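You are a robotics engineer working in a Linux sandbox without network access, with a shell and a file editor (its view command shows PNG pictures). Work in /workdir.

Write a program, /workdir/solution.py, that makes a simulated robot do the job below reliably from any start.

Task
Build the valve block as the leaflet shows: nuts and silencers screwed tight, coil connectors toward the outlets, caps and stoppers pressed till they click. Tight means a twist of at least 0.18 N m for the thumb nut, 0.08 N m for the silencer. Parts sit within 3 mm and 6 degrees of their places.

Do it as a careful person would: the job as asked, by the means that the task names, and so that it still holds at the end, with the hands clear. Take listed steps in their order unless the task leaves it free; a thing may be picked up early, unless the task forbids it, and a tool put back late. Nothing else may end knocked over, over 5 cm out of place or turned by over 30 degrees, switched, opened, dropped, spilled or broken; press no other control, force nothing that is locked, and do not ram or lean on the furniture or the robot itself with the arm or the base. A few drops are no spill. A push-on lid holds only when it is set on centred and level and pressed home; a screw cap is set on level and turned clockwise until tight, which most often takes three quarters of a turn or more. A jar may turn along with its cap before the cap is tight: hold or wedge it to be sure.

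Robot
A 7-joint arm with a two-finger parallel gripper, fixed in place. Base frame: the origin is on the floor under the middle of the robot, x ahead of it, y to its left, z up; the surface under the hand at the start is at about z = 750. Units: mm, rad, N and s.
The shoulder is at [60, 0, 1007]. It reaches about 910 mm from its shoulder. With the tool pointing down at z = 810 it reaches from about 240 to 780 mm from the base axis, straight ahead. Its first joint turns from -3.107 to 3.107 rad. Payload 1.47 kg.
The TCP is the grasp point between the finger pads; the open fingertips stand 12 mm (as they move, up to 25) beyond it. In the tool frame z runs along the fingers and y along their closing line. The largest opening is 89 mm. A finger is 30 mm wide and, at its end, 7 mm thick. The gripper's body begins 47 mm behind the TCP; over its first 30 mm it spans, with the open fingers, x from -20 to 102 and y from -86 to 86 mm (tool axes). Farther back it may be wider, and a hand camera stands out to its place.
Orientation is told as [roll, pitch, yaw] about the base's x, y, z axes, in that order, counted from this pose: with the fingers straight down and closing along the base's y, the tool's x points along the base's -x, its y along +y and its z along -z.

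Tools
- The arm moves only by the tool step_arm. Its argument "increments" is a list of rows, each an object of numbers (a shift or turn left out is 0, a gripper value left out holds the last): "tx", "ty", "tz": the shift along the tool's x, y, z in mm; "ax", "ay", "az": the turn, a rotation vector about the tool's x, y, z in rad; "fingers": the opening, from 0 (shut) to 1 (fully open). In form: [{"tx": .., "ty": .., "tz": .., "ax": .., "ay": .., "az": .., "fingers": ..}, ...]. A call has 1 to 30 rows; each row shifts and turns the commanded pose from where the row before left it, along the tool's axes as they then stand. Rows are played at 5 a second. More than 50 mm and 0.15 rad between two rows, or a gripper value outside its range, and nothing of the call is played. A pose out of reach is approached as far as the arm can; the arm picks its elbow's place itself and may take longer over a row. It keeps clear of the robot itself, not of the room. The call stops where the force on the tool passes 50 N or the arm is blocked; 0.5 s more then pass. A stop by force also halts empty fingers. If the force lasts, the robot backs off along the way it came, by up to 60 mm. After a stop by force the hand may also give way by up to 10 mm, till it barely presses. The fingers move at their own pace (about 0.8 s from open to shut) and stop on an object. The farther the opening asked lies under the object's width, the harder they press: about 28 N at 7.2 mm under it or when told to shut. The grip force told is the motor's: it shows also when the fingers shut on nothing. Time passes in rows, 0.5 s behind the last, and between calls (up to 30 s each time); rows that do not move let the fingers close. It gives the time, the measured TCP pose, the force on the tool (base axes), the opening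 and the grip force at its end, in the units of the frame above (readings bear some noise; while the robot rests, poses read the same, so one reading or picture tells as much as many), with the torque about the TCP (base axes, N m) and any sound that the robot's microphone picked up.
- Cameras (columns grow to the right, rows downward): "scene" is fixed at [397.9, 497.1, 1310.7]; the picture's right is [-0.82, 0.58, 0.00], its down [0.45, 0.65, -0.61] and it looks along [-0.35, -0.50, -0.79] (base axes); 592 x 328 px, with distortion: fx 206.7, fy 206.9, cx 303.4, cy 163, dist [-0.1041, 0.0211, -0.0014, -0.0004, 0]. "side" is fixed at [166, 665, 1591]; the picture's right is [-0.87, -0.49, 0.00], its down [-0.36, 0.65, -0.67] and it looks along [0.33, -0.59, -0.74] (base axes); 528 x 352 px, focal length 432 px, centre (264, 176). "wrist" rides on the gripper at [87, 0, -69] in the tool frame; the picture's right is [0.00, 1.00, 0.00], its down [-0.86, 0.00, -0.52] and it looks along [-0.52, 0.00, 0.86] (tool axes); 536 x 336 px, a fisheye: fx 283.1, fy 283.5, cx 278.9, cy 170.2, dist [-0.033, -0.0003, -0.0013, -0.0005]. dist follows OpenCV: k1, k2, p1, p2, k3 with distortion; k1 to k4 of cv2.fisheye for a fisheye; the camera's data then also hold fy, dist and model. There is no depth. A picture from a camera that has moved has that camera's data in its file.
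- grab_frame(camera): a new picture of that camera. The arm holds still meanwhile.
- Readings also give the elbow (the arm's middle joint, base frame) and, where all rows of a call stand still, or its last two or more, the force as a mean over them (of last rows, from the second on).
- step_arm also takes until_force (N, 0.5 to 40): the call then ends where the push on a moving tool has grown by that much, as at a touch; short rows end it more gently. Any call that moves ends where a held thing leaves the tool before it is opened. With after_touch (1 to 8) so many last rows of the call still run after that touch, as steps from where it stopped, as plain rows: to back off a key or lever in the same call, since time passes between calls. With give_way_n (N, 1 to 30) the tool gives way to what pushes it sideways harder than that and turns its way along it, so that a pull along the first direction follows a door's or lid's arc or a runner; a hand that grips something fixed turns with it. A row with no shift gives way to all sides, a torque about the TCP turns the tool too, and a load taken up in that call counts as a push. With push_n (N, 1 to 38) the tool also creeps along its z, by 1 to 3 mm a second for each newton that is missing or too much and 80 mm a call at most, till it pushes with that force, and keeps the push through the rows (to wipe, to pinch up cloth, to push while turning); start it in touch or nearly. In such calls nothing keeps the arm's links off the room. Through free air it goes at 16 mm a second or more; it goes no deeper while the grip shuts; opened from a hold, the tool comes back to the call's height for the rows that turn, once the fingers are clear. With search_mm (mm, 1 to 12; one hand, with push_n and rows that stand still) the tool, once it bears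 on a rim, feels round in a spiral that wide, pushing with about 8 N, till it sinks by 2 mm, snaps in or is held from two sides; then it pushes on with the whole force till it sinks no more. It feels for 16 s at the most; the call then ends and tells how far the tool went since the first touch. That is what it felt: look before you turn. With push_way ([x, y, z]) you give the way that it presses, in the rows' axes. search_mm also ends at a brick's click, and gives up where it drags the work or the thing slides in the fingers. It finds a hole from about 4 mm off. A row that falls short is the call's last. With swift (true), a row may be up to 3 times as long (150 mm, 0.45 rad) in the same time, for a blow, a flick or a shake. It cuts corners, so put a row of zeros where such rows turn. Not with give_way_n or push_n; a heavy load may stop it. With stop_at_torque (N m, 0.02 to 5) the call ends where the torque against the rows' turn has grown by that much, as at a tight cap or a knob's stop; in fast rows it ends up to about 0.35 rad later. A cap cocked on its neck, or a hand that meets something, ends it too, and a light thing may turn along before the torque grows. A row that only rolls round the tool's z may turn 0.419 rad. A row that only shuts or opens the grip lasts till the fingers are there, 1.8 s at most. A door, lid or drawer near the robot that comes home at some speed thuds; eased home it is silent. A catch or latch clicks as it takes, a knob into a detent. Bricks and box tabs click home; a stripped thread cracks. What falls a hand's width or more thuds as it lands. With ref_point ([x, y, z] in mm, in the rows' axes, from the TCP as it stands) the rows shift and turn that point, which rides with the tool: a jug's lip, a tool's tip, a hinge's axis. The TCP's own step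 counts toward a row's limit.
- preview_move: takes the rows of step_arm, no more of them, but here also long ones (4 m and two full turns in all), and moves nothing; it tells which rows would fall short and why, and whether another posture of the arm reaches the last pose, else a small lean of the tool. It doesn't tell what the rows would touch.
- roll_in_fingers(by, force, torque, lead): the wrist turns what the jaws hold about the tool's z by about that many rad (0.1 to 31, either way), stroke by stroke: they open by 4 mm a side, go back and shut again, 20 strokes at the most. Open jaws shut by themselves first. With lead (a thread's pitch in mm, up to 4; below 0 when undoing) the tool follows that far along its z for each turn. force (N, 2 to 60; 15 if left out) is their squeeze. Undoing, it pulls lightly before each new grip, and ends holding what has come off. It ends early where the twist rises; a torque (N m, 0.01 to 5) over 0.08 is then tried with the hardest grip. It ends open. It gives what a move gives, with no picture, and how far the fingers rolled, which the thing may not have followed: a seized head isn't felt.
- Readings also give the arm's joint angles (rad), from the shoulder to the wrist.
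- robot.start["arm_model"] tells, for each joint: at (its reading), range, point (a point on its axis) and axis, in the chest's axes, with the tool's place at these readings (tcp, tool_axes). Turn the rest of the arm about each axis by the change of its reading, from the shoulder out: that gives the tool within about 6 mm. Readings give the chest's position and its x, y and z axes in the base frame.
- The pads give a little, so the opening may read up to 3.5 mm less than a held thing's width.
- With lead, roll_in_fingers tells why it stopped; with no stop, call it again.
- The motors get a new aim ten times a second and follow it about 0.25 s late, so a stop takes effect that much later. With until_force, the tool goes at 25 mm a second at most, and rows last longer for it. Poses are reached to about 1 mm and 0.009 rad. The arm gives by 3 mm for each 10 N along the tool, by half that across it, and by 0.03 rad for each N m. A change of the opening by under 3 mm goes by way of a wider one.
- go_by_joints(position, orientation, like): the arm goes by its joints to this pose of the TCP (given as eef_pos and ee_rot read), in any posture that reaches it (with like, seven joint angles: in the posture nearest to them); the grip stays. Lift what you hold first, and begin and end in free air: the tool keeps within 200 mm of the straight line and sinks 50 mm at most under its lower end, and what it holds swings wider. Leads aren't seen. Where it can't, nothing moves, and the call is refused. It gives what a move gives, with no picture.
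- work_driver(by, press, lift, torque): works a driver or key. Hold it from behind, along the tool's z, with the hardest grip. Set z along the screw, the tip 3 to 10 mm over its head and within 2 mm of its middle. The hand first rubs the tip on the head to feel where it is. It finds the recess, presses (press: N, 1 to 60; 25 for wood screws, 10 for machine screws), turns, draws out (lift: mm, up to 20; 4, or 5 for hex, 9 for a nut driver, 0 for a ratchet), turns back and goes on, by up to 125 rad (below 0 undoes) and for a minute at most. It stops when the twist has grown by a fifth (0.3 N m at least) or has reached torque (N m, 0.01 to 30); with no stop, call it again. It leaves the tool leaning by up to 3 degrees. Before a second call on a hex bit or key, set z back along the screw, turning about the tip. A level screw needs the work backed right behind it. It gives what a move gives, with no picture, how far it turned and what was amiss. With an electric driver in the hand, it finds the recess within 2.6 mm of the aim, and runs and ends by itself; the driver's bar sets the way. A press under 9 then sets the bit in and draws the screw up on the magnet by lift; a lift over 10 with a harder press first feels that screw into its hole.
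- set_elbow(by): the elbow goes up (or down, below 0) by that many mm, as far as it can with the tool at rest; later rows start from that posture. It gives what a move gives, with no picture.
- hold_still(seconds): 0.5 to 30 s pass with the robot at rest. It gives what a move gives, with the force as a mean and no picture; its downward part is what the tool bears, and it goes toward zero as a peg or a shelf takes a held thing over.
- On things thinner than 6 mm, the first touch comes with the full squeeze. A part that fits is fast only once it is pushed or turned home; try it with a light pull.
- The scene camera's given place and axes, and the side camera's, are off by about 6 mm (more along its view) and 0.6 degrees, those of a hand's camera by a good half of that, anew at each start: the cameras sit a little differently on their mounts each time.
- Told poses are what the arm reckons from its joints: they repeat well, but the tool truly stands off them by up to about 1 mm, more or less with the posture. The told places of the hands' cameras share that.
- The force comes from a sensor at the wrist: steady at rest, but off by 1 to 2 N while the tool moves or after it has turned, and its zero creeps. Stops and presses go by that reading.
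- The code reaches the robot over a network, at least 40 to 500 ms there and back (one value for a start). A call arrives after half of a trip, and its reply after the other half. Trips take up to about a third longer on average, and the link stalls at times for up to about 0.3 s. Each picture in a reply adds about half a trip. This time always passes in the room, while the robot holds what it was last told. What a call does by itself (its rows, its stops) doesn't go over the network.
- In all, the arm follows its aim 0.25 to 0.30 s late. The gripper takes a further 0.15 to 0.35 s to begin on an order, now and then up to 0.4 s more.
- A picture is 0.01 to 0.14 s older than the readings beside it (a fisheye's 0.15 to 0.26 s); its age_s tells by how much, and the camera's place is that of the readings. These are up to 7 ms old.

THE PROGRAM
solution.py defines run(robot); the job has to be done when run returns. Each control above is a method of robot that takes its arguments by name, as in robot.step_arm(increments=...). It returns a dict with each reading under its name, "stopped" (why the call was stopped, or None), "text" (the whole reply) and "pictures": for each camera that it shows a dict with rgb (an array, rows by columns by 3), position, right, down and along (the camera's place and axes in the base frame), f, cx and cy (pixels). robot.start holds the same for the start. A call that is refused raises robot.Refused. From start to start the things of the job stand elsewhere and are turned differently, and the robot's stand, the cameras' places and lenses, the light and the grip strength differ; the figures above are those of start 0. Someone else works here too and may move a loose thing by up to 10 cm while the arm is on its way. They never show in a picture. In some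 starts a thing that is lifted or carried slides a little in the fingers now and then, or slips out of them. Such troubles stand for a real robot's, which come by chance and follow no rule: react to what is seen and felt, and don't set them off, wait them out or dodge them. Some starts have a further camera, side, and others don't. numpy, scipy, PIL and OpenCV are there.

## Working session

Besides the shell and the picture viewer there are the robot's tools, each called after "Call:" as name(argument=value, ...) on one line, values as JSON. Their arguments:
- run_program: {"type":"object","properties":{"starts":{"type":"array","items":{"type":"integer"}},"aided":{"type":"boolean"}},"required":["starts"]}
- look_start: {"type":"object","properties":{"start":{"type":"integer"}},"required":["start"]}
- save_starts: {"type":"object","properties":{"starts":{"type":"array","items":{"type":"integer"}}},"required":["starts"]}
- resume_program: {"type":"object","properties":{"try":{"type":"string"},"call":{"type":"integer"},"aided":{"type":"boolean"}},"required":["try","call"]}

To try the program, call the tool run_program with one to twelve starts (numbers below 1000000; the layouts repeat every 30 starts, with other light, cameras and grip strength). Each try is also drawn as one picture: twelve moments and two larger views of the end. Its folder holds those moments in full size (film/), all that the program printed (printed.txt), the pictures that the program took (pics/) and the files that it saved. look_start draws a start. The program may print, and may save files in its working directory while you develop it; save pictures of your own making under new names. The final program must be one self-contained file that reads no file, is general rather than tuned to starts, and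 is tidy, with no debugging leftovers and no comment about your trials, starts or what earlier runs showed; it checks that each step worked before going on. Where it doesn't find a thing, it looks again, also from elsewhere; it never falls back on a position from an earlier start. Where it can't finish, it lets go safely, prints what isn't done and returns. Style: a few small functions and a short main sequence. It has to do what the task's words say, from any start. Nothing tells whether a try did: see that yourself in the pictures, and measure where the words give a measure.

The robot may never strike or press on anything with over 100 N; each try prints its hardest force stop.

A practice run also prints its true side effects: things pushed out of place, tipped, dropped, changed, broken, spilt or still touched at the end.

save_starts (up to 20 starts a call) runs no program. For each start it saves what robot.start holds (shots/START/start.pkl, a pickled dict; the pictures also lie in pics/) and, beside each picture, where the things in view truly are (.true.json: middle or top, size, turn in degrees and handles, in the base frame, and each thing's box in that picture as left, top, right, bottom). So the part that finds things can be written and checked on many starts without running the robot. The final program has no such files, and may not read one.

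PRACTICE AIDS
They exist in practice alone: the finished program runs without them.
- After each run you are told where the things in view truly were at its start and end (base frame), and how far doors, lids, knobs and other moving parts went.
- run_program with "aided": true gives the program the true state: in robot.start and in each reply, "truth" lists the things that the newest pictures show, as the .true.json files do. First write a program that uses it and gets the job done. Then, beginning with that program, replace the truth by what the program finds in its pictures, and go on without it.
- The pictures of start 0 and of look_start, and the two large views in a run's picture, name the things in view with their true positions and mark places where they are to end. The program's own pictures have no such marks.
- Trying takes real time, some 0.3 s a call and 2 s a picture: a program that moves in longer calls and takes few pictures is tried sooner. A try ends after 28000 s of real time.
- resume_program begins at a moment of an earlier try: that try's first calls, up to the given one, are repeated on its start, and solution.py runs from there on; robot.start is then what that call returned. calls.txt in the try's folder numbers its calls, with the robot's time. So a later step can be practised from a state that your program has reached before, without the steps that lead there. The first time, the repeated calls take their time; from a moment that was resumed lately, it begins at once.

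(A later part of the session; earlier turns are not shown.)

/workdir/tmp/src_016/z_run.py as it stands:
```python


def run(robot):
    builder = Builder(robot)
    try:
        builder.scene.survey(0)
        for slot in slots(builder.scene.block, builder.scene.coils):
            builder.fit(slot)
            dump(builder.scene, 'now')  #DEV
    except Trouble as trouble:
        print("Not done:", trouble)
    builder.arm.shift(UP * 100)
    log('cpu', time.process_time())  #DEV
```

```bash
cd /workdir; ls; wc -l src/*.py; cat src/d_arm.py
```

```text
dev
pics
runs
shots
solution.py
src
start0
tmp
  270 src/a_shapes.py
  254 src/b_see.py
  272 src/c_parts.py
  198 src/d_arm.py
  139 src/e_scene.py
  147 src/f_grasp.py
  245 src/g_build.py
   18 src/z_run.py
 1543 total


# ---------------------------------------------------------------- the arm

DOWN = np.diag([-1.0, 1.0, -1.0])
SHOULDER = np.array([60.0, 0.0, 1007.0])
FULL_OPENING = 88.8


def hand_axes(yaw, pitch=0.0):
    """Tool axes; a pitch above 0 lifts the camera's side."""
    return turn([0, 0, yaw]) @ turn([0, pitch, 0]) @ DOWN


def bearing(places):
    return np.arctan2(places[..., 1], places[..., 0] - SHOULDER[0])


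def wrist(poses):
    return poses[..., :3, 3] - 247 * poses[..., :3, 2]


def twist(poses):
    """The tool's turn about the vertical, apart from its lean."""
    axes = poses[..., :3, :3] @ DOWN
    return np.arctan2(axes[..., 1, 0] - axes[..., 0, 1], axes[..., 0, 0] + axes[..., 1, 1])


def winding(poses):
    """About the angle that the last joint takes."""
    return wrap(bearing(wrist(poses)) - twist(poses) - np.pi)


def stretch(poses):
    """The span of upper arm and forearm that a pose needs; they are 649 mm long together."""
    way = SHOULDER - wrist(poses)
    along = (way * poses[..., :3, 2]).sum(-1)
    return np.hypot(along, np.sqrt((way * way).sum(-1) - along ** 2) - 76)


def strain(poses):
    """What it costs to use a pose: nothing in the middle of the arm's range, infinity beyond it."""
    span, wound, radius = stretch(poses), abs(winding(poses)), np.linalg.norm((wrist(poses) - SHOULDER)[..., :2], axis=-1)
    cost = 0.4 * np.maximum(span - 615, 0) + 12 * np.maximum(wound - 2.4, 0) + 0.1 * np.maximum(330 - radius, 0)
    return np.where((span < 644) & (wound < 2.97) & (radius > 240) & (poses[..., 2, 2] < -0.45), cost, np.inf)


def drawn_in(poses, limit):
    """Poses moved toward the robot till they need no more than that stretch."""
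    for _ in range(4):
        poses = frame(unit((SHOULDER - wrist(poses)) * [1, 1, 0]) * np.maximum(stretch(poses) - limit, 0)[..., None]) @ poses
    return poses


def effort(start, poses):
    """About how many rows the way to each pose takes."""
    turned = bearing(wrist(poses)) - winding(poses) - bearing(wrist(start)) + winding(start)
    leaned = np.linalg.norm(poses[..., :3, 2] - start[:3, 2], axis=-1)
    return np.maximum(apart(start, poses) / 45, np.hypot(turned, leaned) / 0.14)


@cache
def hand_points(opening):
    """Points on the fingers, and on the rest of the hand, in the tool frame."""
    solids = hand_solids(opening)
    body = np.concatenate([gathered(outline, solids[4:], 14)[0], gathered(skin, solids[4:], 16)[0]])
    corners = [put(s.pose, grid(*[(-1, 1)] * 3).reshape(-1, 3) * s.half) for s in solids[:4]]
    return np.float32(np.concatenate([gathered(outline, solids[:4], 7)[0], *corners])), np.float32(body)


def room(poses, points, relief, margin):
    """How high the lowest of the points stands over the relief, for each pose."""
    placed = put(np.float32(poses), points)
    return (placed[..., 2] - relief.under(placed, margin)).min(-1)


class Arm:
    """The robot, with the pose that it was last told to take (aim) and the one that it reads (pose)."""

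    def __init__(self, robot):
        self.robot, self.clicked = robot, False
        self.note(robot.start)
        self.aim = self.pose

    def ask(self, control, **arguments):
        try:
            return getattr(self.robot, control)(**arguments)
        except self.robot.Refused as refusal:
            raise Trouble(f"the robot refused: {refusal}") from None

    def note(self, reading):
        self.reading, self.opening = reading, reading["grip_width"]
        self.clicked |= any(sound in str(reading.get("heard")) for sound in ("snap", "click"))
        self.pose = frame(reading["eef_pos"], Rotation.from_euler("xyz", reading["ee_rot"]).as_matrix() @ DOWN)
        trace(self, reading)  #DEV

    def rows(self, path):
        steps = np.linalg.inv([self.aim, *path[:-1]]) @ np.array(path)
        values = np.c_[steps[:, :3, 3], Rotation.from_matrix(steps[:, :3, :3]).as_rotvec()]
        return [dict(zip(("tx", "ty", "tz", "ax", "ay", "az"), row)) for row in values.tolist()]

    def follow(self, poses, stride=48, opening=None, **options):
        """Plays straight lines through the poses; tells whether it came to their end."""
        path = [self.aim]
        for pose in poses:
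            start = path[-1]
            count = int(max(apart(start, pose) / stride, angle_between(start, pose) / 0.147)) + 1
            path += list(between(start, pose, np.arange(1, count + 1)[:, None] / count))
        rows = self.rows(path[1:])
        if opening is not None:
            rows[0]["fingers"] = opening / FULL_OPENING
        for first in range(0, len(rows), 30):
            self.note(self.ask("step_arm", increments=rows[first:first + 30], **options))
            done = not self.reading["stopped"] and not any(key.startswith("out of reach") for key in self.reading)
            if not done:
                break
        arrived = done and apart(path[-1], self.pose) < 2 and angle_between(path[-1], self.pose) < 0.015
        self.aim = between(path[-1], self.pose, 0.35) if arrived else self.pose
        return done

    def shift(self, way, stride=48, **options):
        return self.follow([frame(way) @ self.aim], stride, **options)

    def feel(self, way, force=3.5, stride=2.5):
        """Moves gently and tells whether it touched something."""
        return not self.shift(way, stride, until_force=force)

    def leave_to(self, control, **arguments):
        """Lets a control move the arm in its own way, and tells why it stopped."""
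        self.note(self.ask(control, **arguments))
        self.aim = self.pose
        return self.reading["stopped"] or ""

    def grip(self, opening):
        self.note(self.ask("step_arm", increments=[{"fingers": float(opening / FULL_OPENING)}]))

    def picture(self):
        shot = self.ask("grab_frame", camera="wrist")
        keep(self, shot)  #DEV
        return Picture(shot["pictures"]["wrist"], self.pose, self.opening)

    def route(self, start, goal, wound, relief, body):
        """Poses from start to goal that keep the body's points above the relief and the wrist in its range."""
        ends = np.array([start, goal])
        windings = np.array([wound + wrap(winding(start) - wound), winding(goal)])
        yaws = bearing(wrist(ends)) - windings - np.pi
        leans = Rotation.from_matrix(ends[:, :3, :3] @ DOWN @ turn(np.outer(-yaws, UP))).as_rotvec()
        count = int(max(apart(start, goal) / 40, np.hypot(yaws[1] - yaws[0], np.linalg.norm(leans[1] - leans[0])) / 0.135))
        shares = np.linspace([1, 0], [0, 1], count + 2)
        poses = frame(shares @ ends[:, :3, 3], turn(shares @ leans) @ turn(np.outer(shares @ yaws, UP)) @ DOWN)
        lowest = put(poses, body)[..., 2].min(-1)
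        clear = np.minimum(room(poses, body, relief, 20) - 12, lowest - TABLE - (75 if apart(start, goal) > 100 else 0))
        needed, index = poses[:, 2, 3] + np.maximum(-clear, 0), np.arange(len(poses))
        poses[:, 2, 3] = (needed - 20 * np.maximum(abs(index[:, None] - index) - 1, 0)).max(1)
        poses = drawn_in(poses, 643)
        return [poses[0]] * bool(clear[0] < 0) + list(poses) + [poses[-1], goal, goal]

    def in_reach(self, path):
        verdict = self.ask("preview_move", increments=self.rows(path[::-(len(path) // 30 + 1)][::-1]))
        if "every row is in reach" not in verdict: log('preview', len(path), verdict.get('text', str(verdict))[:600].replace('\n', ' '), [(np.round(p[:3, 3]).tolist(), round(float(stretch(p))), round(float(winding(p)), 1)) for p in path[::-(len(path) // 30 + 1)][::-1]])  #DEV
        return "every row is in reach" in verdict

    def travel(self, goal, solids, load=(), opening=None, then=()):
        """Goes to a pose over everything, if it and the poses that are to follow are in reach."""
        relief = Relief(solids, (550, 0), (550, 900), 5)
        body = np.concatenate([*hand_points(round(max(self.opening, opening or 0))), np.reshape(load, (-1, 3))])
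        wound = self.reading["joint angles"][6]
        for attempt in range(2):
            path = self.route(self.aim, goal, wound, relief, body)
            if attempt == 1:
                hub = frame([520, 0.4 * (goal[1, 3] + self.aim[1, 3]), 950], hand_axes(np.pi))
                turned = [frame(hub[:3, 3], turn([0, 0, bearing(hub[:3, 3]) - bearing(wrist(end))]) @ end[:3, :3])
                          for end in (self.aim, goal)]
                path = self.route(self.aim, turned[0], wound, relief, body)
                path += self.route(*turned, winding(turned[0]), relief, body)
                path += self.route(turned[1], goal, winding(turned[1]), relief, body)
            if self.in_reach(path + list(then)):
                if apart(path[0], self.aim) > 5 and opening is not None:
                    self.follow(path[:1])
                if not self.follow(path, opening=opening):
                    raise Trouble("the arm was held up on its way")
                return
            log('not in reach', attempt, goal[:3, 3], stretch(goal), winding(goal))  #DEV
        raise Trouble("a pose is out of reach")

    def go_home(self):
        """Goes by its joints to a high pose with the elbow up and the wrist in the middle of its range."""
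        home = frame([580, 0, 1080], hand_axes(np.pi, 0.3))
        angles = Rotation.from_matrix(home[:3, :3] @ DOWN).as_euler("xyz")
        self.leave_to("go_by_joints", position=home[:3, 3].tolist(), orientation=angles.tolist(),
                      like=[0, 0.2, 0, 1.6, 0, 1.2, 0])
        self.follow([home, home])


def viewpoint(place, yaw, pitch, distance, aside=0.0):
    """The tool's pose that shows a place above the fingers; drawn back toward the robot if that is too far."""
    axes = hand_axes(yaw, pitch)
    return drawn_in(frame(place - axes @ (Picture.mount[:3, 3] + [-0.41 * distance, aside, 0.91 * distance]), axes), 622)
```

```bash
cd /workdir; cat src/g_build.py src/z_run.py
```

```text
# ---------------------------------------------------------------- building

Slot = namedtuple("Slot", "kind pose entry inside")  # heights over the seat: on the rim, and surely past the rim


def slots(block, coils):
    """Where each part belongs, in the leaflet's order."""
    steps = [(CARTRIDGE, BORES, 16, 18, 8), (PLATE, [np.mean(BORES, 0)], 10, 46, 8), (NUT, STUDS, 18, 11, 9),
             (SILENCER, EXHAUSTS, 12.5, 6, 4.8), (STOPPER, TEST_PORTS, 3, 14, 9)]
    steps += [(kind, [bore], 25, 40, 8) for kind, bore in zip(coils, BORES)] + [(CAP, BORES, 48, 9, 6)]
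    return [Slot(kind, block @ level(*at, z), *heights) for kind, places, z, *heights in steps for at in places]


class Builder:
    """Takes parts from the table and fits them."""

    def __init__(self, robot):
        self.arm = Arm(robot)
        self.scene = Scene(self.arm)
        self.kind = self.grasp = None  # what the fingers hold, and how
        self.place, self.astray = None, False  # where the part in work was last, and whether it has left from there
        self.failed = []  # poses at which something went wrong

    def plan(self):
        """Surveys the table, from other viewpoints if need be, and returns the slots."""
        for shift in (0, 45):
            with suppress(Trouble):
                return self.scene.survey(shift)
        return self.scene.survey(-45)

    def find(self, kind):
        """A loose part of a kind, freshly seen."""
        scene = self.scene
        if self.astray:
            scene.scan(self.place)
        if not any(part.kind is kind for part in scene.loose):
            scene.scan_table()
        part = min((part for part in scene.loose if part.kind is kind), default=None,
                   key=lambda p: apart(p.pose, frame(self.place)) + 200 * sum(apart(p.pose, f) < 60 for f in self.failed))
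        if part is None:
            raise Trouble(f"no {kind.name} was found")
        self.place, self.astray = part.pose[:3, 3], True
        distances = (260, 300) if kind is PLATE else (185, 215, 260)
        pictures = scene.look(self.place, 2 if part.stance == 0 else 4, but=part, distances=distances)
        part = scene.refit(part, pictures)
        scene.update(pictures, self.place, 60)
        return part

    def take(self, part, slot):
        """Grasps a part and lifts it."""
        arm, scene, kind = self.arm, self.scene, part.kind
        grasp = plan_grasp(part, slot.pose, Relief(scene.solids(part), part.pose[:3, 3], 330, 1), arm.aim, self.failed)
        if grasp.hold is None:
            self.failed.append(part.pose)
            dump(scene, f'stuck{len(self.failed)}')  #DEV
            raise Trouble(f"the hand cannot get to a {kind.name}")
        tool = grasp.pose @ grasp.hold
        log('grasp', kind.name, 'cost', grasp.cost, 'w', grasp.width, grasp.opening, 'direct', grasp.direct, 'lean', np.degrees(np.arccos(-np.clip(tool[2, 2], -1, 1))) * np.sign(tool[2, 0]), 'stretch', float(stretch(tool)), 'wind', float(winding(tool)))  #DEV
        self.failed.append(tool)
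        tips = put(tool, hand_points(round(grasp.opening))[0])[:, 2].min()
        way = way_out(tool) * (put(part.pose, kind.points)[:, 2].max() + 14 - tips) / way_out(tool)[2]
        arm.travel(frame(way) @ tool, scene.solids(), opening=grasp.opening, then=[tool])
        scene.forget(part)
        self.check_stayed(part)
        if all(arm.feel(tool[:3, 3] - arm.aim[:3, 3], stride=4) and apart(arm.pose, tool) > 2.5 for _ in range(2)):
            log('met at', arm.pose[:3, 3] - tool[:3, 3])  #DEV
            arm.shift(way)
            raise Trouble(f"the fingers met something on their way to a {kind.name}")
        arm.grip(0)
        log('gripped', arm.opening, 'off', arm.pose[:3, 3] - tool[:3, 3])  #DEV
        off = np.linalg.solve(tool, arm.pose)[:3, 3] * [1, 0, 1]  # the pads draw the part into their middle
        self.kind, self.grasp = kind, grasp._replace(hold=grasp.hold @ frame(off))
        self.check_held()
        self.failed.pop()
        if kind in SCREWS and apart(part.pose, slot.pose) < slot.entry:
            self.unscrew()
        arm.shift(way, 12)
        self.check_held()

    def check_stayed(self, part):
        picture = self.arm.picture()
        if part.kind is PLATE:
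            pose, met = fit_edges([picture], PLATE.solids, part.pose, FLAT, (5, 3, 2))
            log('stayed', met, pose[:3, 3] - part.pose[:3, 3], yaw_of(pose) - yaw_of(part.pose))  #DEV
            stayed = met > 0.5 and apart(pose, part.pose) < 3
        else:
            score, most = Finder([picture], part.pose[:3, 3], self.scene.solids(), 50).rate(part.kind, part.pose)
            log('stayed', score, most, truly(part.pose[:3, 3]))  #DEV
            stayed = score > 0.4 * part.quality * most - 30
        if not stayed:
            raise Trouble(f"a {part.kind.name} was moved")

    def check_held(self):
        arm, kind = self.arm, self.kind
        if not (kind.width - 4.5 < arm.opening < self.grasp.width + 3 and arm.reading["grip_force"] > 8):
            self.place, self.astray = arm.pose[:3, 3] * [1, 1, 0] + UP * (TABLE + 15), True
            arm.grip(self.grasp.opening)
            self.kind = self.grasp = None
            raise Trouble(f"the fingers do not hold the {kind.name}")

    def carry(self, tool, then):
        load = put(np.linalg.inv(self.grasp.hold), self.kind.points[::4])
        self.failed.append(tool)
        try:
            self.arm.travel(tool, self.scene.solids(), load, then=[then])
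        finally:
            self.check_held()
        self.failed.pop()
        note_hold(self)  #DEV

    def held_pose(self):
        return self.arm.pose @ np.linalg.inv(self.grasp.hold)

    def let_go(self):
        arm, top = self.arm, put(self.held_pose(), self.kind.points)[:, 2].max()
        arm.grip(self.grasp.width + 9)
        self.kind = self.grasp = None
        arm.shift(UP * (top + 20 - put(arm.pose, hand_points(round(arm.opening))[0])[:, 2].min()), 15)

    def set_down(self, slot):
        """Rests the held part on the mat."""
        arm, kind = self.arm, self.kind
        tool, pose = plan_rest(kind, self.grasp, slot.pose, self.scene.solids(), arm.aim, self.failed)
        log('rest', pose[:3, 3], 'lean', np.degrees(np.arccos(-np.clip(tool[2, 2], -1, 1))) * np.sign(tool[2, 0]), 'drop', float(hanging(self.grasp.rest @ self.grasp.hold, self.grasp.width)), 'stretch', float(stretch(tool)), 'wind', float(winding(tool)))  #DEV
        self.carry(raised(tool, 20), tool)
        arm.feel(UP * -22, 2.5, 2)
        log('set down', arm.pose[:3, 3] - tool[:3, 3])  #DEV
        self.let_go()
        self.scene.loose.append(Part(kind, pose, nearest_stance(kind, pose)[0]))
        self.place, self.astray = pose[:3, 3], False

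    def fetch(self, slot):
        """Gets a part into the fingers upright, resting it on the mat between grasps as often as that takes."""
        for _ in range(6):
            if self.grasp:
                self.set_down(slot)
            self.take(self.find(slot.kind), slot)
            if self.grasp.direct:
                return
        raise Trouble(f"no {slot.kind.name} could be brought upright")

    def insert(self, slot):
        """Brings the held part over its slot and lets it in, feeling for the hole if it meets the rim."""
        arm, hover = self.arm, slot.entry + 10
        tools = slot.pose @ slot.kind.symmetries @ self.grasp.hold
        tool = tools[np.argmin(strain(tools) + 3 * abs(winding(tools)) + 0.2 * effort(arm.aim, tools)
                               + sum(50 * likeness(raised(tools, hover), other) for other in self.failed))]
        self.carry(raised(tool, hover), tool)
        for width in (4, 4, 6):
            arm.follow([raised(tool, hover - 3)])
            arm.feel(UP * -(hover + 1))
            log('first touch', (self.held_pose() - slot.pose)[:3, 3])  #DEV
            if (arm.pose - tool)[2, 3] > slot.inside:
                arm.leave_to("step_arm", increments=[{"tz": 0.0}] * 5, push_n=8, search_mm=width)
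                log('searched', (self.held_pose() - slot.pose)[:3, 3], (arm.reading['stopped'] or '')[:60])  #DEV
            self.check_held()
            if (arm.pose - tool)[2, 3] < slot.inside + 1:
                return
            arm.follow([raised(tool, hover)] * 2, 12)
            self.check_held()
        raise Trouble(f"the {slot.kind.name} did not go in")

    def screw(self):
        """Turns the held part in and tells whether it got tight."""
        lead, torque = SCREWS[self.kind]
        for _ in range(4):
            why = self.arm.leave_to("roll_in_fingers", by=25, lead=lead, torque=torque)
            log('rolled', self.arm.reading.get('fingers rolled'), why[-30:], self.arm.reading.get('heard'))  #DEV
            if "torque" in why:
                return True
        return False

    def unscrew(self):
        """Turns the held part out till it comes off in the fingers."""
        for _ in range(3):
            self.arm.leave_to("roll_in_fingers", by=-25, lead=-SCREWS[self.kind][0], force=40)
            log('unrolled', self.arm.reading.get('fingers rolled'), self.arm.reading['stopped'], self.arm.opening)  #DEV
            if self.arm.reading["grip_force"] > 8:
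                break
        self.arm.grip(0)

    def press(self, slot):
        """Presses on a part's top with shut fingers and tells whether it has clicked."""
        arm, top = self.arm, slot.pose[2, 3] + slot.kind.points[:, 2].max()
        log('clicked before press', arm.clicked)  #DEV
        arm.grip(0)
        arm.feel(UP * (top + fingertip(0) - 12 - arm.pose[2, 3]), 30, 3)
        log('pressed', arm.pose[2, 3] - fingertip(0) - top, arm.reading['ft_force'], arm.clicked)  #DEV
        arm.shift(UP * 30)
        return arm.clicked

    def fasten(self, slot):
        """Lets go of an inserted part, screwed tight or pressed home if it is of such a kind."""
        self.place, self.astray = slot.pose[:3, 3], True
        tight = slot.kind not in SCREWS or self.screw()
        self.let_go()
        if not tight or (slot.kind in (STOPPER, CAP) and not self.press(slot)):
            raise Trouble(f"the {slot.kind.name} did not get fast")

    def fit(self, slot):
        """Fills a slot, beginning anew when a step goes wrong."""
        self.place, self.failed = slot.pose[:3, 3], []
        for tries_left in reversed(range(10)):
            try:
                self.fetch(slot)
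                self.arm.clicked = False
                self.insert(slot)
                self.fasten(slot)
                self.scene.confirm(slot)
                self.astray = False
                dump(self.scene, 'now')  #DEV
                return
            except Trouble as trouble:
                log('TROUBLE', trouble)  #DEV
                if not tries_left:
                    raise trouble

    def review(self, done):
        """Looks over the parts that show on the block, and fits anew those that are out of place."""
        scene = self.scene
        pictures = []
        for y in (-90, 0, 90):
            pictures = scene.look(put(scene.block, [[0, y, 15]])[0], 2, pictures, distances=(215, 260))
        for slot in done:
            if slot.kind not in (CARTRIDGE, PLATE) and not scene.sits(slot, pictures):
                try:
                    scene.confirm(slot)
                except Trouble:
                    log('TROUBLE review')  #DEV
                    self.astray = True
                    self.fit(slot)

    def withdraw(self):
        """Rests whatever is still held and takes the hand clear of the work."""
        arm = self.arm
        with suppress(Trouble):
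            if self.grasp:
                self.set_down(Slot(self.kind, self.scene.block, 0, 0))
        with suppress(Trouble):
            if self.grasp:
                arm.feel(UP * (TABLE - arm.pose[2, 3]), stride=5)
                self.let_go()
            arm.follow([drawn_in(raised(arm.aim, max(980 - arm.aim[2, 3], 0)), 635)])


def run(robot):
    builder, plan, done = Builder(robot), [], []
    try:
        plan = builder.plan()
        for slot in plan:
            builder.fit(slot)
            done.append(slot)
            if len(done) in (len(plan) - len(BORES), len(plan)):  # before the caps cover the coils, and at the end
                builder.review(done)
        print("The valve block is built.")
    except Trouble as trouble:
        left = ", ".join(slot.kind.name for slot in plan[len(done):]) if plan else "everything"
        print(f"Not done, because {trouble}. Left to fit: {left or 'a part that came out of place'}.")
    finally:
        builder.withdraw()
    log('cpu', time.process_time())  #DEV
```

```bash
cd /workdir; cat src/e_scene.py src/f_grasp.py
```

```text
# ---------------------------------------------------------------- what stands where

class Scene:
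    """What is known of the table, kept up to date through the arm's camera."""

    def __init__(self, arm):
        self.arm, self.fixed, self.loose, self.fitted = arm, list(GROUND), [], []
        self.block = self.tray = self.coils = None

    def solids(self, but=None):
        return self.fixed + solids_of(p for p in self.loose + self.fitted if p is not but)

    def tour(self, middle, shift=0.0):
        """Pictures of the whole table: two of the block, a far row and a near row."""
        row, pictures = np.array([-370, -125, 125, 370]) + shift, []
        stops = [(0, -20, -4.7, 0.15, 260)] + [(125 - abs(shift), y, -np.pi, 0.4, 265) for y in row]
        stops += [(0, 20, -1.57, 0.15, 260)] + [(-20 - abs(shift), y, -0.5, 0.15, 290) for y in row[::-1]]
        for x, y, yaw, pitch, distance in stops:
            place = np.array([middle[0] + x, middle[1] + y, TABLE + 20])
            with suppress(Trouble):
                self.arm.travel(viewpoint(place, bearing(place) + yaw, pitch, distance), self.solids(), opening=0)
                pictures.append(self.arm.picture())
        return pictures

    def survey(self, shift):
        """Finds the fixtures, the plate and the parts, reads the leaflet and returns the slots."""
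        self.fixed, self.loose = list(GROUND), []
        self.arm.grip(0)
        self.arm.go_home()
        pictures = [self.arm.picture()]
        rough = find_rectangle(is_grey(redness(pictures, TABLE + 32)), [(91, 286)], TABLE + 32)[0]
        pictures += self.tour(rough[:3, 3], shift)
        self.block = find_block(pictures)
        ahead, aside, _ = np.moveaxis(put(np.linalg.inv(self.block), PLAN), -1, 0)
        grey = is_grey(redness(pictures, TABLE + 20)) & (ahead < 260) & (abs(aside) < 500)
        rack, rack_solids = find_slab(pictures, grey & (aside > 150), 180, 24)
        self.tray, tray_solids = find_slab(pictures, grey & (aside < -150), 200, 16)
        leaflet = find_leaflet(pictures, (redness(pictures, TABLE + 4) > 0.17) & (ahead > 150) & (abs(aside) < 380))
        self.loose = [find_plate(pictures)]
        self.fixed += (moved(BLOCK, self.block) + moved(rack_solids + RACK_HOLES, rack) + moved(tray_solids, self.tray)
                       + moved(LEAFLET, leaflet) + moved(REST, self.loose[0].pose))
        self.update(pictures, self.block[:3, 3] + [25, 0, 0], (270, 560))
        panel = drawn_coils(leaflet).mean(0) + 10 * leaflet[:3, 2]
        self.coils = read_coils(self.look(panel, 1) + pictures, leaflet)
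        dump(self, 's0')  #DEV
        log('parts', {k.name: sum(p.kind is k for p in self.loose) for k in KINDS})  #DEV
        return slots(self.block, self.coils)

    def look(self, place, count, earlier=(), but=None, distances=(185, 215, 260)):
        """New pictures of a place, from clear and differing directions, after the earlier ones."""
        poses = np.array([viewpoint(place, bearing(place) + yaw, pitch, distance, aside)
                          for yaw in spread(np.pi, 0.5) for pitch in (-0.15, 0.1, 0.4)
                          for distance in distances for aside in (-75, 0, 75)])
        eyes, pictures = (poses @ Picture.mount)[:, :3, 3], list(earlier)
        ball = place + 8 * np.r_[np.eye(3), -np.eye(3)[:2]]
        rays = ball - eyes[:, None]
        blocked = (cast(self.solids(but), eyes[:, None], unit(rays))[0] < np.linalg.norm(rays, axis=-1) - 5).mean(1)
        seen = np.array([place - eye for eye in eyes])[:, None] @ (poses @ Picture.mount)[:, :3, :3]
        body = np.concatenate(hand_points(round(self.arm.opening)))
        cost = strain(poses) + 60 * blocked + 0.12 * np.linalg.norm(place - eyes, axis=1)
        cost += 200 * np.maximum(abs(seen[:, 0, 1] / seen[:, 0, 2] + 0.15) - 0.2, 0)
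        cost[room(poses, body, Relief(self.solids(), place, 450, 5), 20) < 12] = np.inf
        for _ in range(count + 4):
            alike = sum(np.maximum(1 - np.linalg.norm(unit(eyes - place) - unit(p.camera[:3, 3] - place), axis=1) / 0.7, 0)
                        for p in pictures)
            choice = np.argmin(cost + effort(self.arm.aim, poses) + 60 * alike)
            if len(pictures) == len(earlier) + count or cost[choice] == np.inf:
                break
            cost[choice] = np.inf
            with suppress(Trouble):
                self.arm.travel(poses[choice], self.solids())
                pictures.append(self.arm.picture())
        if not pictures:
            raise Trouble("the camera cannot be brought to a place")
        return pictures

    def update(self, pictures, middle, reach):
        """Drops the loose parts in an area that the pictures no longer show, and adds those that are new."""
        for part in list(self.loose):
            if part.kind is not PLATE and (abs(part.pose[:2, 3] - middle[:2]) < reach).all():
                score, most = Finder(pictures, part.pose[:3, 3], self.solids(part), 45).rate(part.kind, part.pose)
                if score < 0.25 * most - 60:
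                    log('gone', part.kind.name, part.pose[:3, 3], score, most)  #DEV
                    self.forget(part)
        if all(part.kind is not PLATE for part in self.loose + self.fitted):
            with suppress(Trouble):
                self.loose.append(find_plate(pictures))
        for part in discover(pictures, self.solids(), middle, reach):
            self.loose.append(top_toward(part, (part.pose - self.tray)[:3, 3]))

    def forget(self, part):
        self.loose = [other for other in self.loose if other is not part]

    def scan(self, place):
        """Looks round a place where something was lost or moved."""
        self.update(self.look(place, 4, distances=(300, 340)), place, 150)

    def scan_table(self):
        middle = self.block[:3, 3]
        self.update(self.tour(middle, RNG.uniform(-60, 60)), middle + [25, 0, 0], (290, 640))

    def refit(self, part, pictures):
        """Replaces a loose part by what the pictures show of it, if they still do."""
        self.forget(part)
        if part.kind is PLATE:
            again = find_plate(pictures)
        else:
            finder = Finder(pictures, part.pose[:3, 3], self.solids())
            fits = [finder.settle(part.kind, poses) for poses in (part.pose[None], finder.guess(part.kind)[0])]
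            again = top_toward(max(fits, key=lambda fit: fit.score), part.pose[:3, 2])
        log('refit', part.kind.name, again.pose[:3, 3], 'moved', again.pose[:3, 3] - part.pose[:3, 3], 'st', again.stance, 'q', again.quality, truly(again.pose[:3, 3]))  #DEV
        if again.quality < 0.22:
            raise Trouble(f"a {part.kind.name} is no longer where it was")
        self.loose.append(again)
        return again

    def sits(self, slot, pictures):
        """Whether the pictures show a slot's part in its place."""
        if slot.kind is PLATE:
            pose, met = fit_edges(pictures, PLATE.solids, slot.pose, FLAT + [2, 3], (8, 5, 3, 2))
            shown = met > 0.5
        else:
            others = solids_of(self.loose + [part for part in self.fitted if part.pose is not slot.pose])
            finder = Finder(pictures, slot.pose[:3, 3], self.fixed + others, solid_ground=False)
            pose, quality = finder.seated(slot.kind, slot.pose)
            shown = quality > 0.15
        log('SITS?', slot.kind.name, (pose - slot.pose)[:3, 3], 'turn', 0 if slot.kind.round else np.degrees(angle_between(pose, slot.pose)), 'q', met if slot.kind is PLATE else quality, truly(slot.pose[:3, 3]))  #DEV
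        return shown and apart(pose, slot.pose) < 3 and (slot.kind.round or angle_between(pose, slot.pose) < 0.065)

    def confirm(self, slot):
        """Looks at a slot's part from close by, and counts it as fitted if it sits in its place."""
        self.fitted = [part for part in self.fitted if part.pose is not slot.pose]
        part = Part(slot.kind, slot.pose)
        self.fitted.append(part)
        if not self.sits(slot, self.look(slot.pose[:3, 3], 2, [self.arm.picture()], but=part)):
            self.fitted.pop()
            raise Trouble(f"the {slot.kind.name} does not sit in its place")


# ---------------------------------------------------------------- choosing grasps
# A hold is the tool's pose in a part's frame. A rest is a part's pose on a floor at z = 0.

Holds = namedtuple("Holds", "width poses cost direct detour rest")
Grasp = namedtuple("Grasp", "cost pose hold width opening rest direct", defaults=[None] * 6)
GAPS = [(6, 4, 0), (4.5, 2, 6), (3, 1, 16), (2, 0, 35)]  # room beside the part, margin to other things, cost


def lean_cost(tools):
    lean = np.arccos(np.clip(-tools[..., 2, 2], -1, 1))
    return 12 * lean ** 2 + 50 * np.maximum(lean - 0.96, 0) + 30 * abs(tools[..., 2, 1])


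def pad_contacts(kind, jaws, pitch):
    """The width between the pads, the holds of one direction in which they meet the first solid, and their costs."""
    body, axes, step = kind.solids[0], jaws @ hand_axes(0, pitch), 1.5 if kind.round else 3
    across = gathered(outline, [body] if kind.round else kind.solids, 3)[0] @ jaws[:, 1]
    width, square = np.ptp(across), np.ptp(across) < kind.width + 1
    tip, half = fingertip(width), abs(body.half @ jaws) * [not kind.round, 0, 1] if square else np.array([6, 0, 6])
    touched = put(body.pose, grid(spread(half[0], 3), [0], spread(half[2], step)).reshape(-1, 3) @ jaws.T) @ axes
    shifts = grid(np.arange(-33, 34, step), [-(across.max() + across.min()) / 2],
                  tip + kind.tips + np.arange(-45, 30, step)).reshape(-1, 1, 3)
    x, _, z = np.moveaxis(touched + shifts, -1, 0)
    inside = np.clip(np.minimum(15 - abs(x), np.minimum(tip - 1.5 - z, z - tip + 30)) / 3, 0, 1)
    firm = inside.mean(1) * 2 * np.linalg.norm(half)
    aside = abs((inside * x).sum(1) / (inside.sum(1) + 1e-9)) + 0.3 * abs(x.mean(1))
    points = kind.points @ axes
    x, _, z = np.moveaxis(points[abs(points[:, 1] + shifts[0, 0, 1]) > width / 2 + 1] + shifts, -1, 0)
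    good = (firm > 2.5) & ~((abs(x) < 18) & (z < tip + 3)).any(1) & (points[:, 2].min() + shifts[:, 0, 2] > -35)
    cost = 120 / np.minimum(firm[good], 18) + 0.5 * aside[good] + (0 if square else 100 + 0.5 * width)
    return width, frame(-shifts[good, 0] @ axes.T, axes), cost


def hanging(tools, width):
    """How high above its rest a part has to be let go so that the hand stays off the floor."""
    upward = tools.reshape(-1, 4, 4)[0, 2, :3]
    fingers, body = ((points @ upward).min() + tools[..., 2, 3] for points in hand_points(round(width + 6)))
    return np.maximum(np.maximum(1.5 - fingers, 9 - body), 0)


@cache
def holds(kind):
    """For each direction of the hand on a part: its holds, which of them can fit it, and the best detour."""
    tables = []
    for jaws, pitch in product(kind.jaws, np.radians(np.arange(-180, 180, 10))):
        rests = [(frame(UP * height, turn(tilt)) @ symmetry, regrasps) for tilt, height, regrasps in kind.stances
                 for symmetry in kind.symmetries[::24]]
        rests = [(rest, regrasps) for rest, regrasps in rests
                 if abs(rest[2, :3] @ jaws[:, 1]) < 0.01 and rest[2, :3] @ jaws @ hand_axes(0, pitch)[:, 2] < -0.45]
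        width, poses, cost = pad_contacts(kind, jaws, pitch) if rests else (0, [], [])
        if not len(poses):
            continue
        detours, direct = [], np.zeros(len(poses), bool)
        for rest, regrasps in rests:
            tools, height = rest @ poses, rest[2, 3]
            drop = hanging(tools, width)
            detours.append((np.where(drop < 9, 50 + 90 * regrasps + 0.4 * height * drop + lean_cost(tools), np.inf), rest))
            if regrasps == 0 and tools[0, 2, 2] < -0.999 and width < kind.width + 1:
                central = np.linalg.norm(tools[:, :2, 3], axis=1) < (1 if kind in SCREWS else 5 + 0.2 * kind.size)
                direct = central & (tools[:, 2, 3] - height - fingertip(width) > kind.tips - 0.1)
        tables.append(Holds(width, poses, cost, direct, *min(detours, key=lambda option: (option[0] + cost).min())))
    return tables


def alike_poses(part):
    """The poses that mean the same for a part; the first of a round part's has its y level."""
    pose = part.pose
    if part.kind.round:
        side = unit(np.cross(UP, pose[:3, 2]) + [0, 1e-6, 0])
        pose = frame(pose[:3, 3], np.c_[np.cross(side, pose[:3, 2]), side, pose[:3, 2]])
    return pose @ part.kind.symmetries


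def way_out(tool):
    """The direction between the fingers that is nearest to upward."""
    return unit(UP - tool[2, 1] * tool[:3, 1])


def likeness(poses, other):
    """From 1 for the same pose to 0 for quite another."""
    differ = np.linalg.norm(poses[..., :3, :3] - other[:3, :3], axis=(-1, -2)) / 0.5 + apart(poses, other) / 60
    return np.exp(-differ ** 2)


def clear_hold(pose, table, cost, relief, limit):
    """The cheapest hold of a table, under a limit, that the hand can get to: its cost, index and opening."""
    best = (limit, None, None)
    for gap, margin, tightness in GAPS:
        some = np.flatnonzero(cost + tightness < best[0])
        if not len(some):
            break
        fingers, body = hand_points(round(table.width + 2 * gap))
        tools = pose @ table.poses[some]
        ways = np.outer((0, 12, 30) if abs(tools[0, 2, 1]) > 0.03 else 0, way_out(tools[0]))
        clear = np.min([room(frame(way) @ tools, fingers, relief, margin) for way in ways], 0)
        total = np.where(clear > 1.2, cost[some] + tightness + 3 * np.maximum(4 - clear, 0), np.inf)
        first = tools[total.argmin()]
        total[room(first, body, relief, margin + 3) + tools[:, 2, 3] - first[2, 3] < 6] = np.inf
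        total += np.maximum(strain(tools), strain(raised(tools, 40)))
        if total.min() < best[0]:
            best = (total.min(), some[total.argmin()], table.width + 2 * gap)
    return best


def plan_grasp(part, slot, relief, start, failed=()):
    """The best grasp on a part: a direct one to fit it with, or one that leads to a better rest."""
    kind, tables, poses = part.kind, holds(part.kind), alike_poses(part)
    firsts = np.array([table.poses[table.cost.argmin()] for table in tables])
    tools = poses[:, None] @ firsts
    at_slot = strain(slot @ kind.symmetries[:, None] @ firsts).min(0) + (0 if part.stance == 0 else np.inf)
    costs = [t.cost + np.where(t.direct, np.minimum(t.detour, s), t.detour) for t, s in zip(tables, at_slot)]
    turning = lean_cost(tools) + 0.2 * effort(start, tools) + sum(50 * likeness(tools, other) for other in failed)
    bounds = turning + [cost.min() for cost in costs] + strain(frame(-20 * unit(tools[..., :3, 3] * [1, 1, 0])) @ tools)
    best = Grasp(np.inf)
    for i, j in zip(*np.unravel_index(bounds.argsort(None), bounds.shape)):
        if bounds[i, j] >= best.cost - 1:
            break
        table = tables[j]
        cost, index, opening = clear_hold(poses[i], table, costs[j] + turning[i, j], relief, best.cost)
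        if index is not None:
            direct = table.direct[index] and at_slot[j] < table.detour[index]
            best = Grasp(cost, poses[i], table.poses[index], table.width, opening, table.rest, direct)
    return best


def plan_rest(kind, grasp, slot, solids, start, failed=()):
    """The tool's pose that sets a held part on free mat so that it is easy to grasp next, and the part's pose."""
    relief = Relief(solids, (520, slot[1, 3]), (480, 800), 2)
    spots = grid(np.arange(350, 700, 20), slot[1, 3] + np.arange(-440, 441, 20), [TABLE]).reshape(-1, 1, 3)
    free = sum(relief.under(spots, margin) <= TABLE for margin in (24, 36, 48, 60))
    poses = frame(spots, turn(np.outer(spread(np.pi, 0.4), UP))) @ grasp.rest
    tools = raised(poses @ grasp.hold, hanging(grasp.rest @ grasp.hold, grasp.width))
    cost = strain(tools) + 0.3 * effort(start, tools) - 8 * free + sum(50 * likeness(tools, other) for other in failed)
    cost += 0.06 * abs(np.linalg.norm(spots[..., :2], axis=-1) - 530) + 0.01 * apart(poses, slot)
    options, (fingers, body) = [], hand_points(round(grasp.width + 10))
    for index in zip(*np.unravel_index(cost.argsort(None), cost.shape)):
        if cost[index] == np.inf or len(options) == 6:
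            break
        pose, tool = poses[index], tools[index]
        if (all(likeness(pose, option[2]) < 0.1 for option in options) and room(pose, kind.points, relief, 16) > -2
                and room(tool, fingers, relief, 8) > 0.5 and room(tool, body, relief, 8) > 7):
            options.append((cost[index] + plan_grasp(Part(kind, pose), slot, relief, tool, failed).cost, tool, pose))
    if not options:
        raise Trouble(f"there is no room to rest a {kind.name}")
    return min(options, key=lambda option: option[0])[1:]
```

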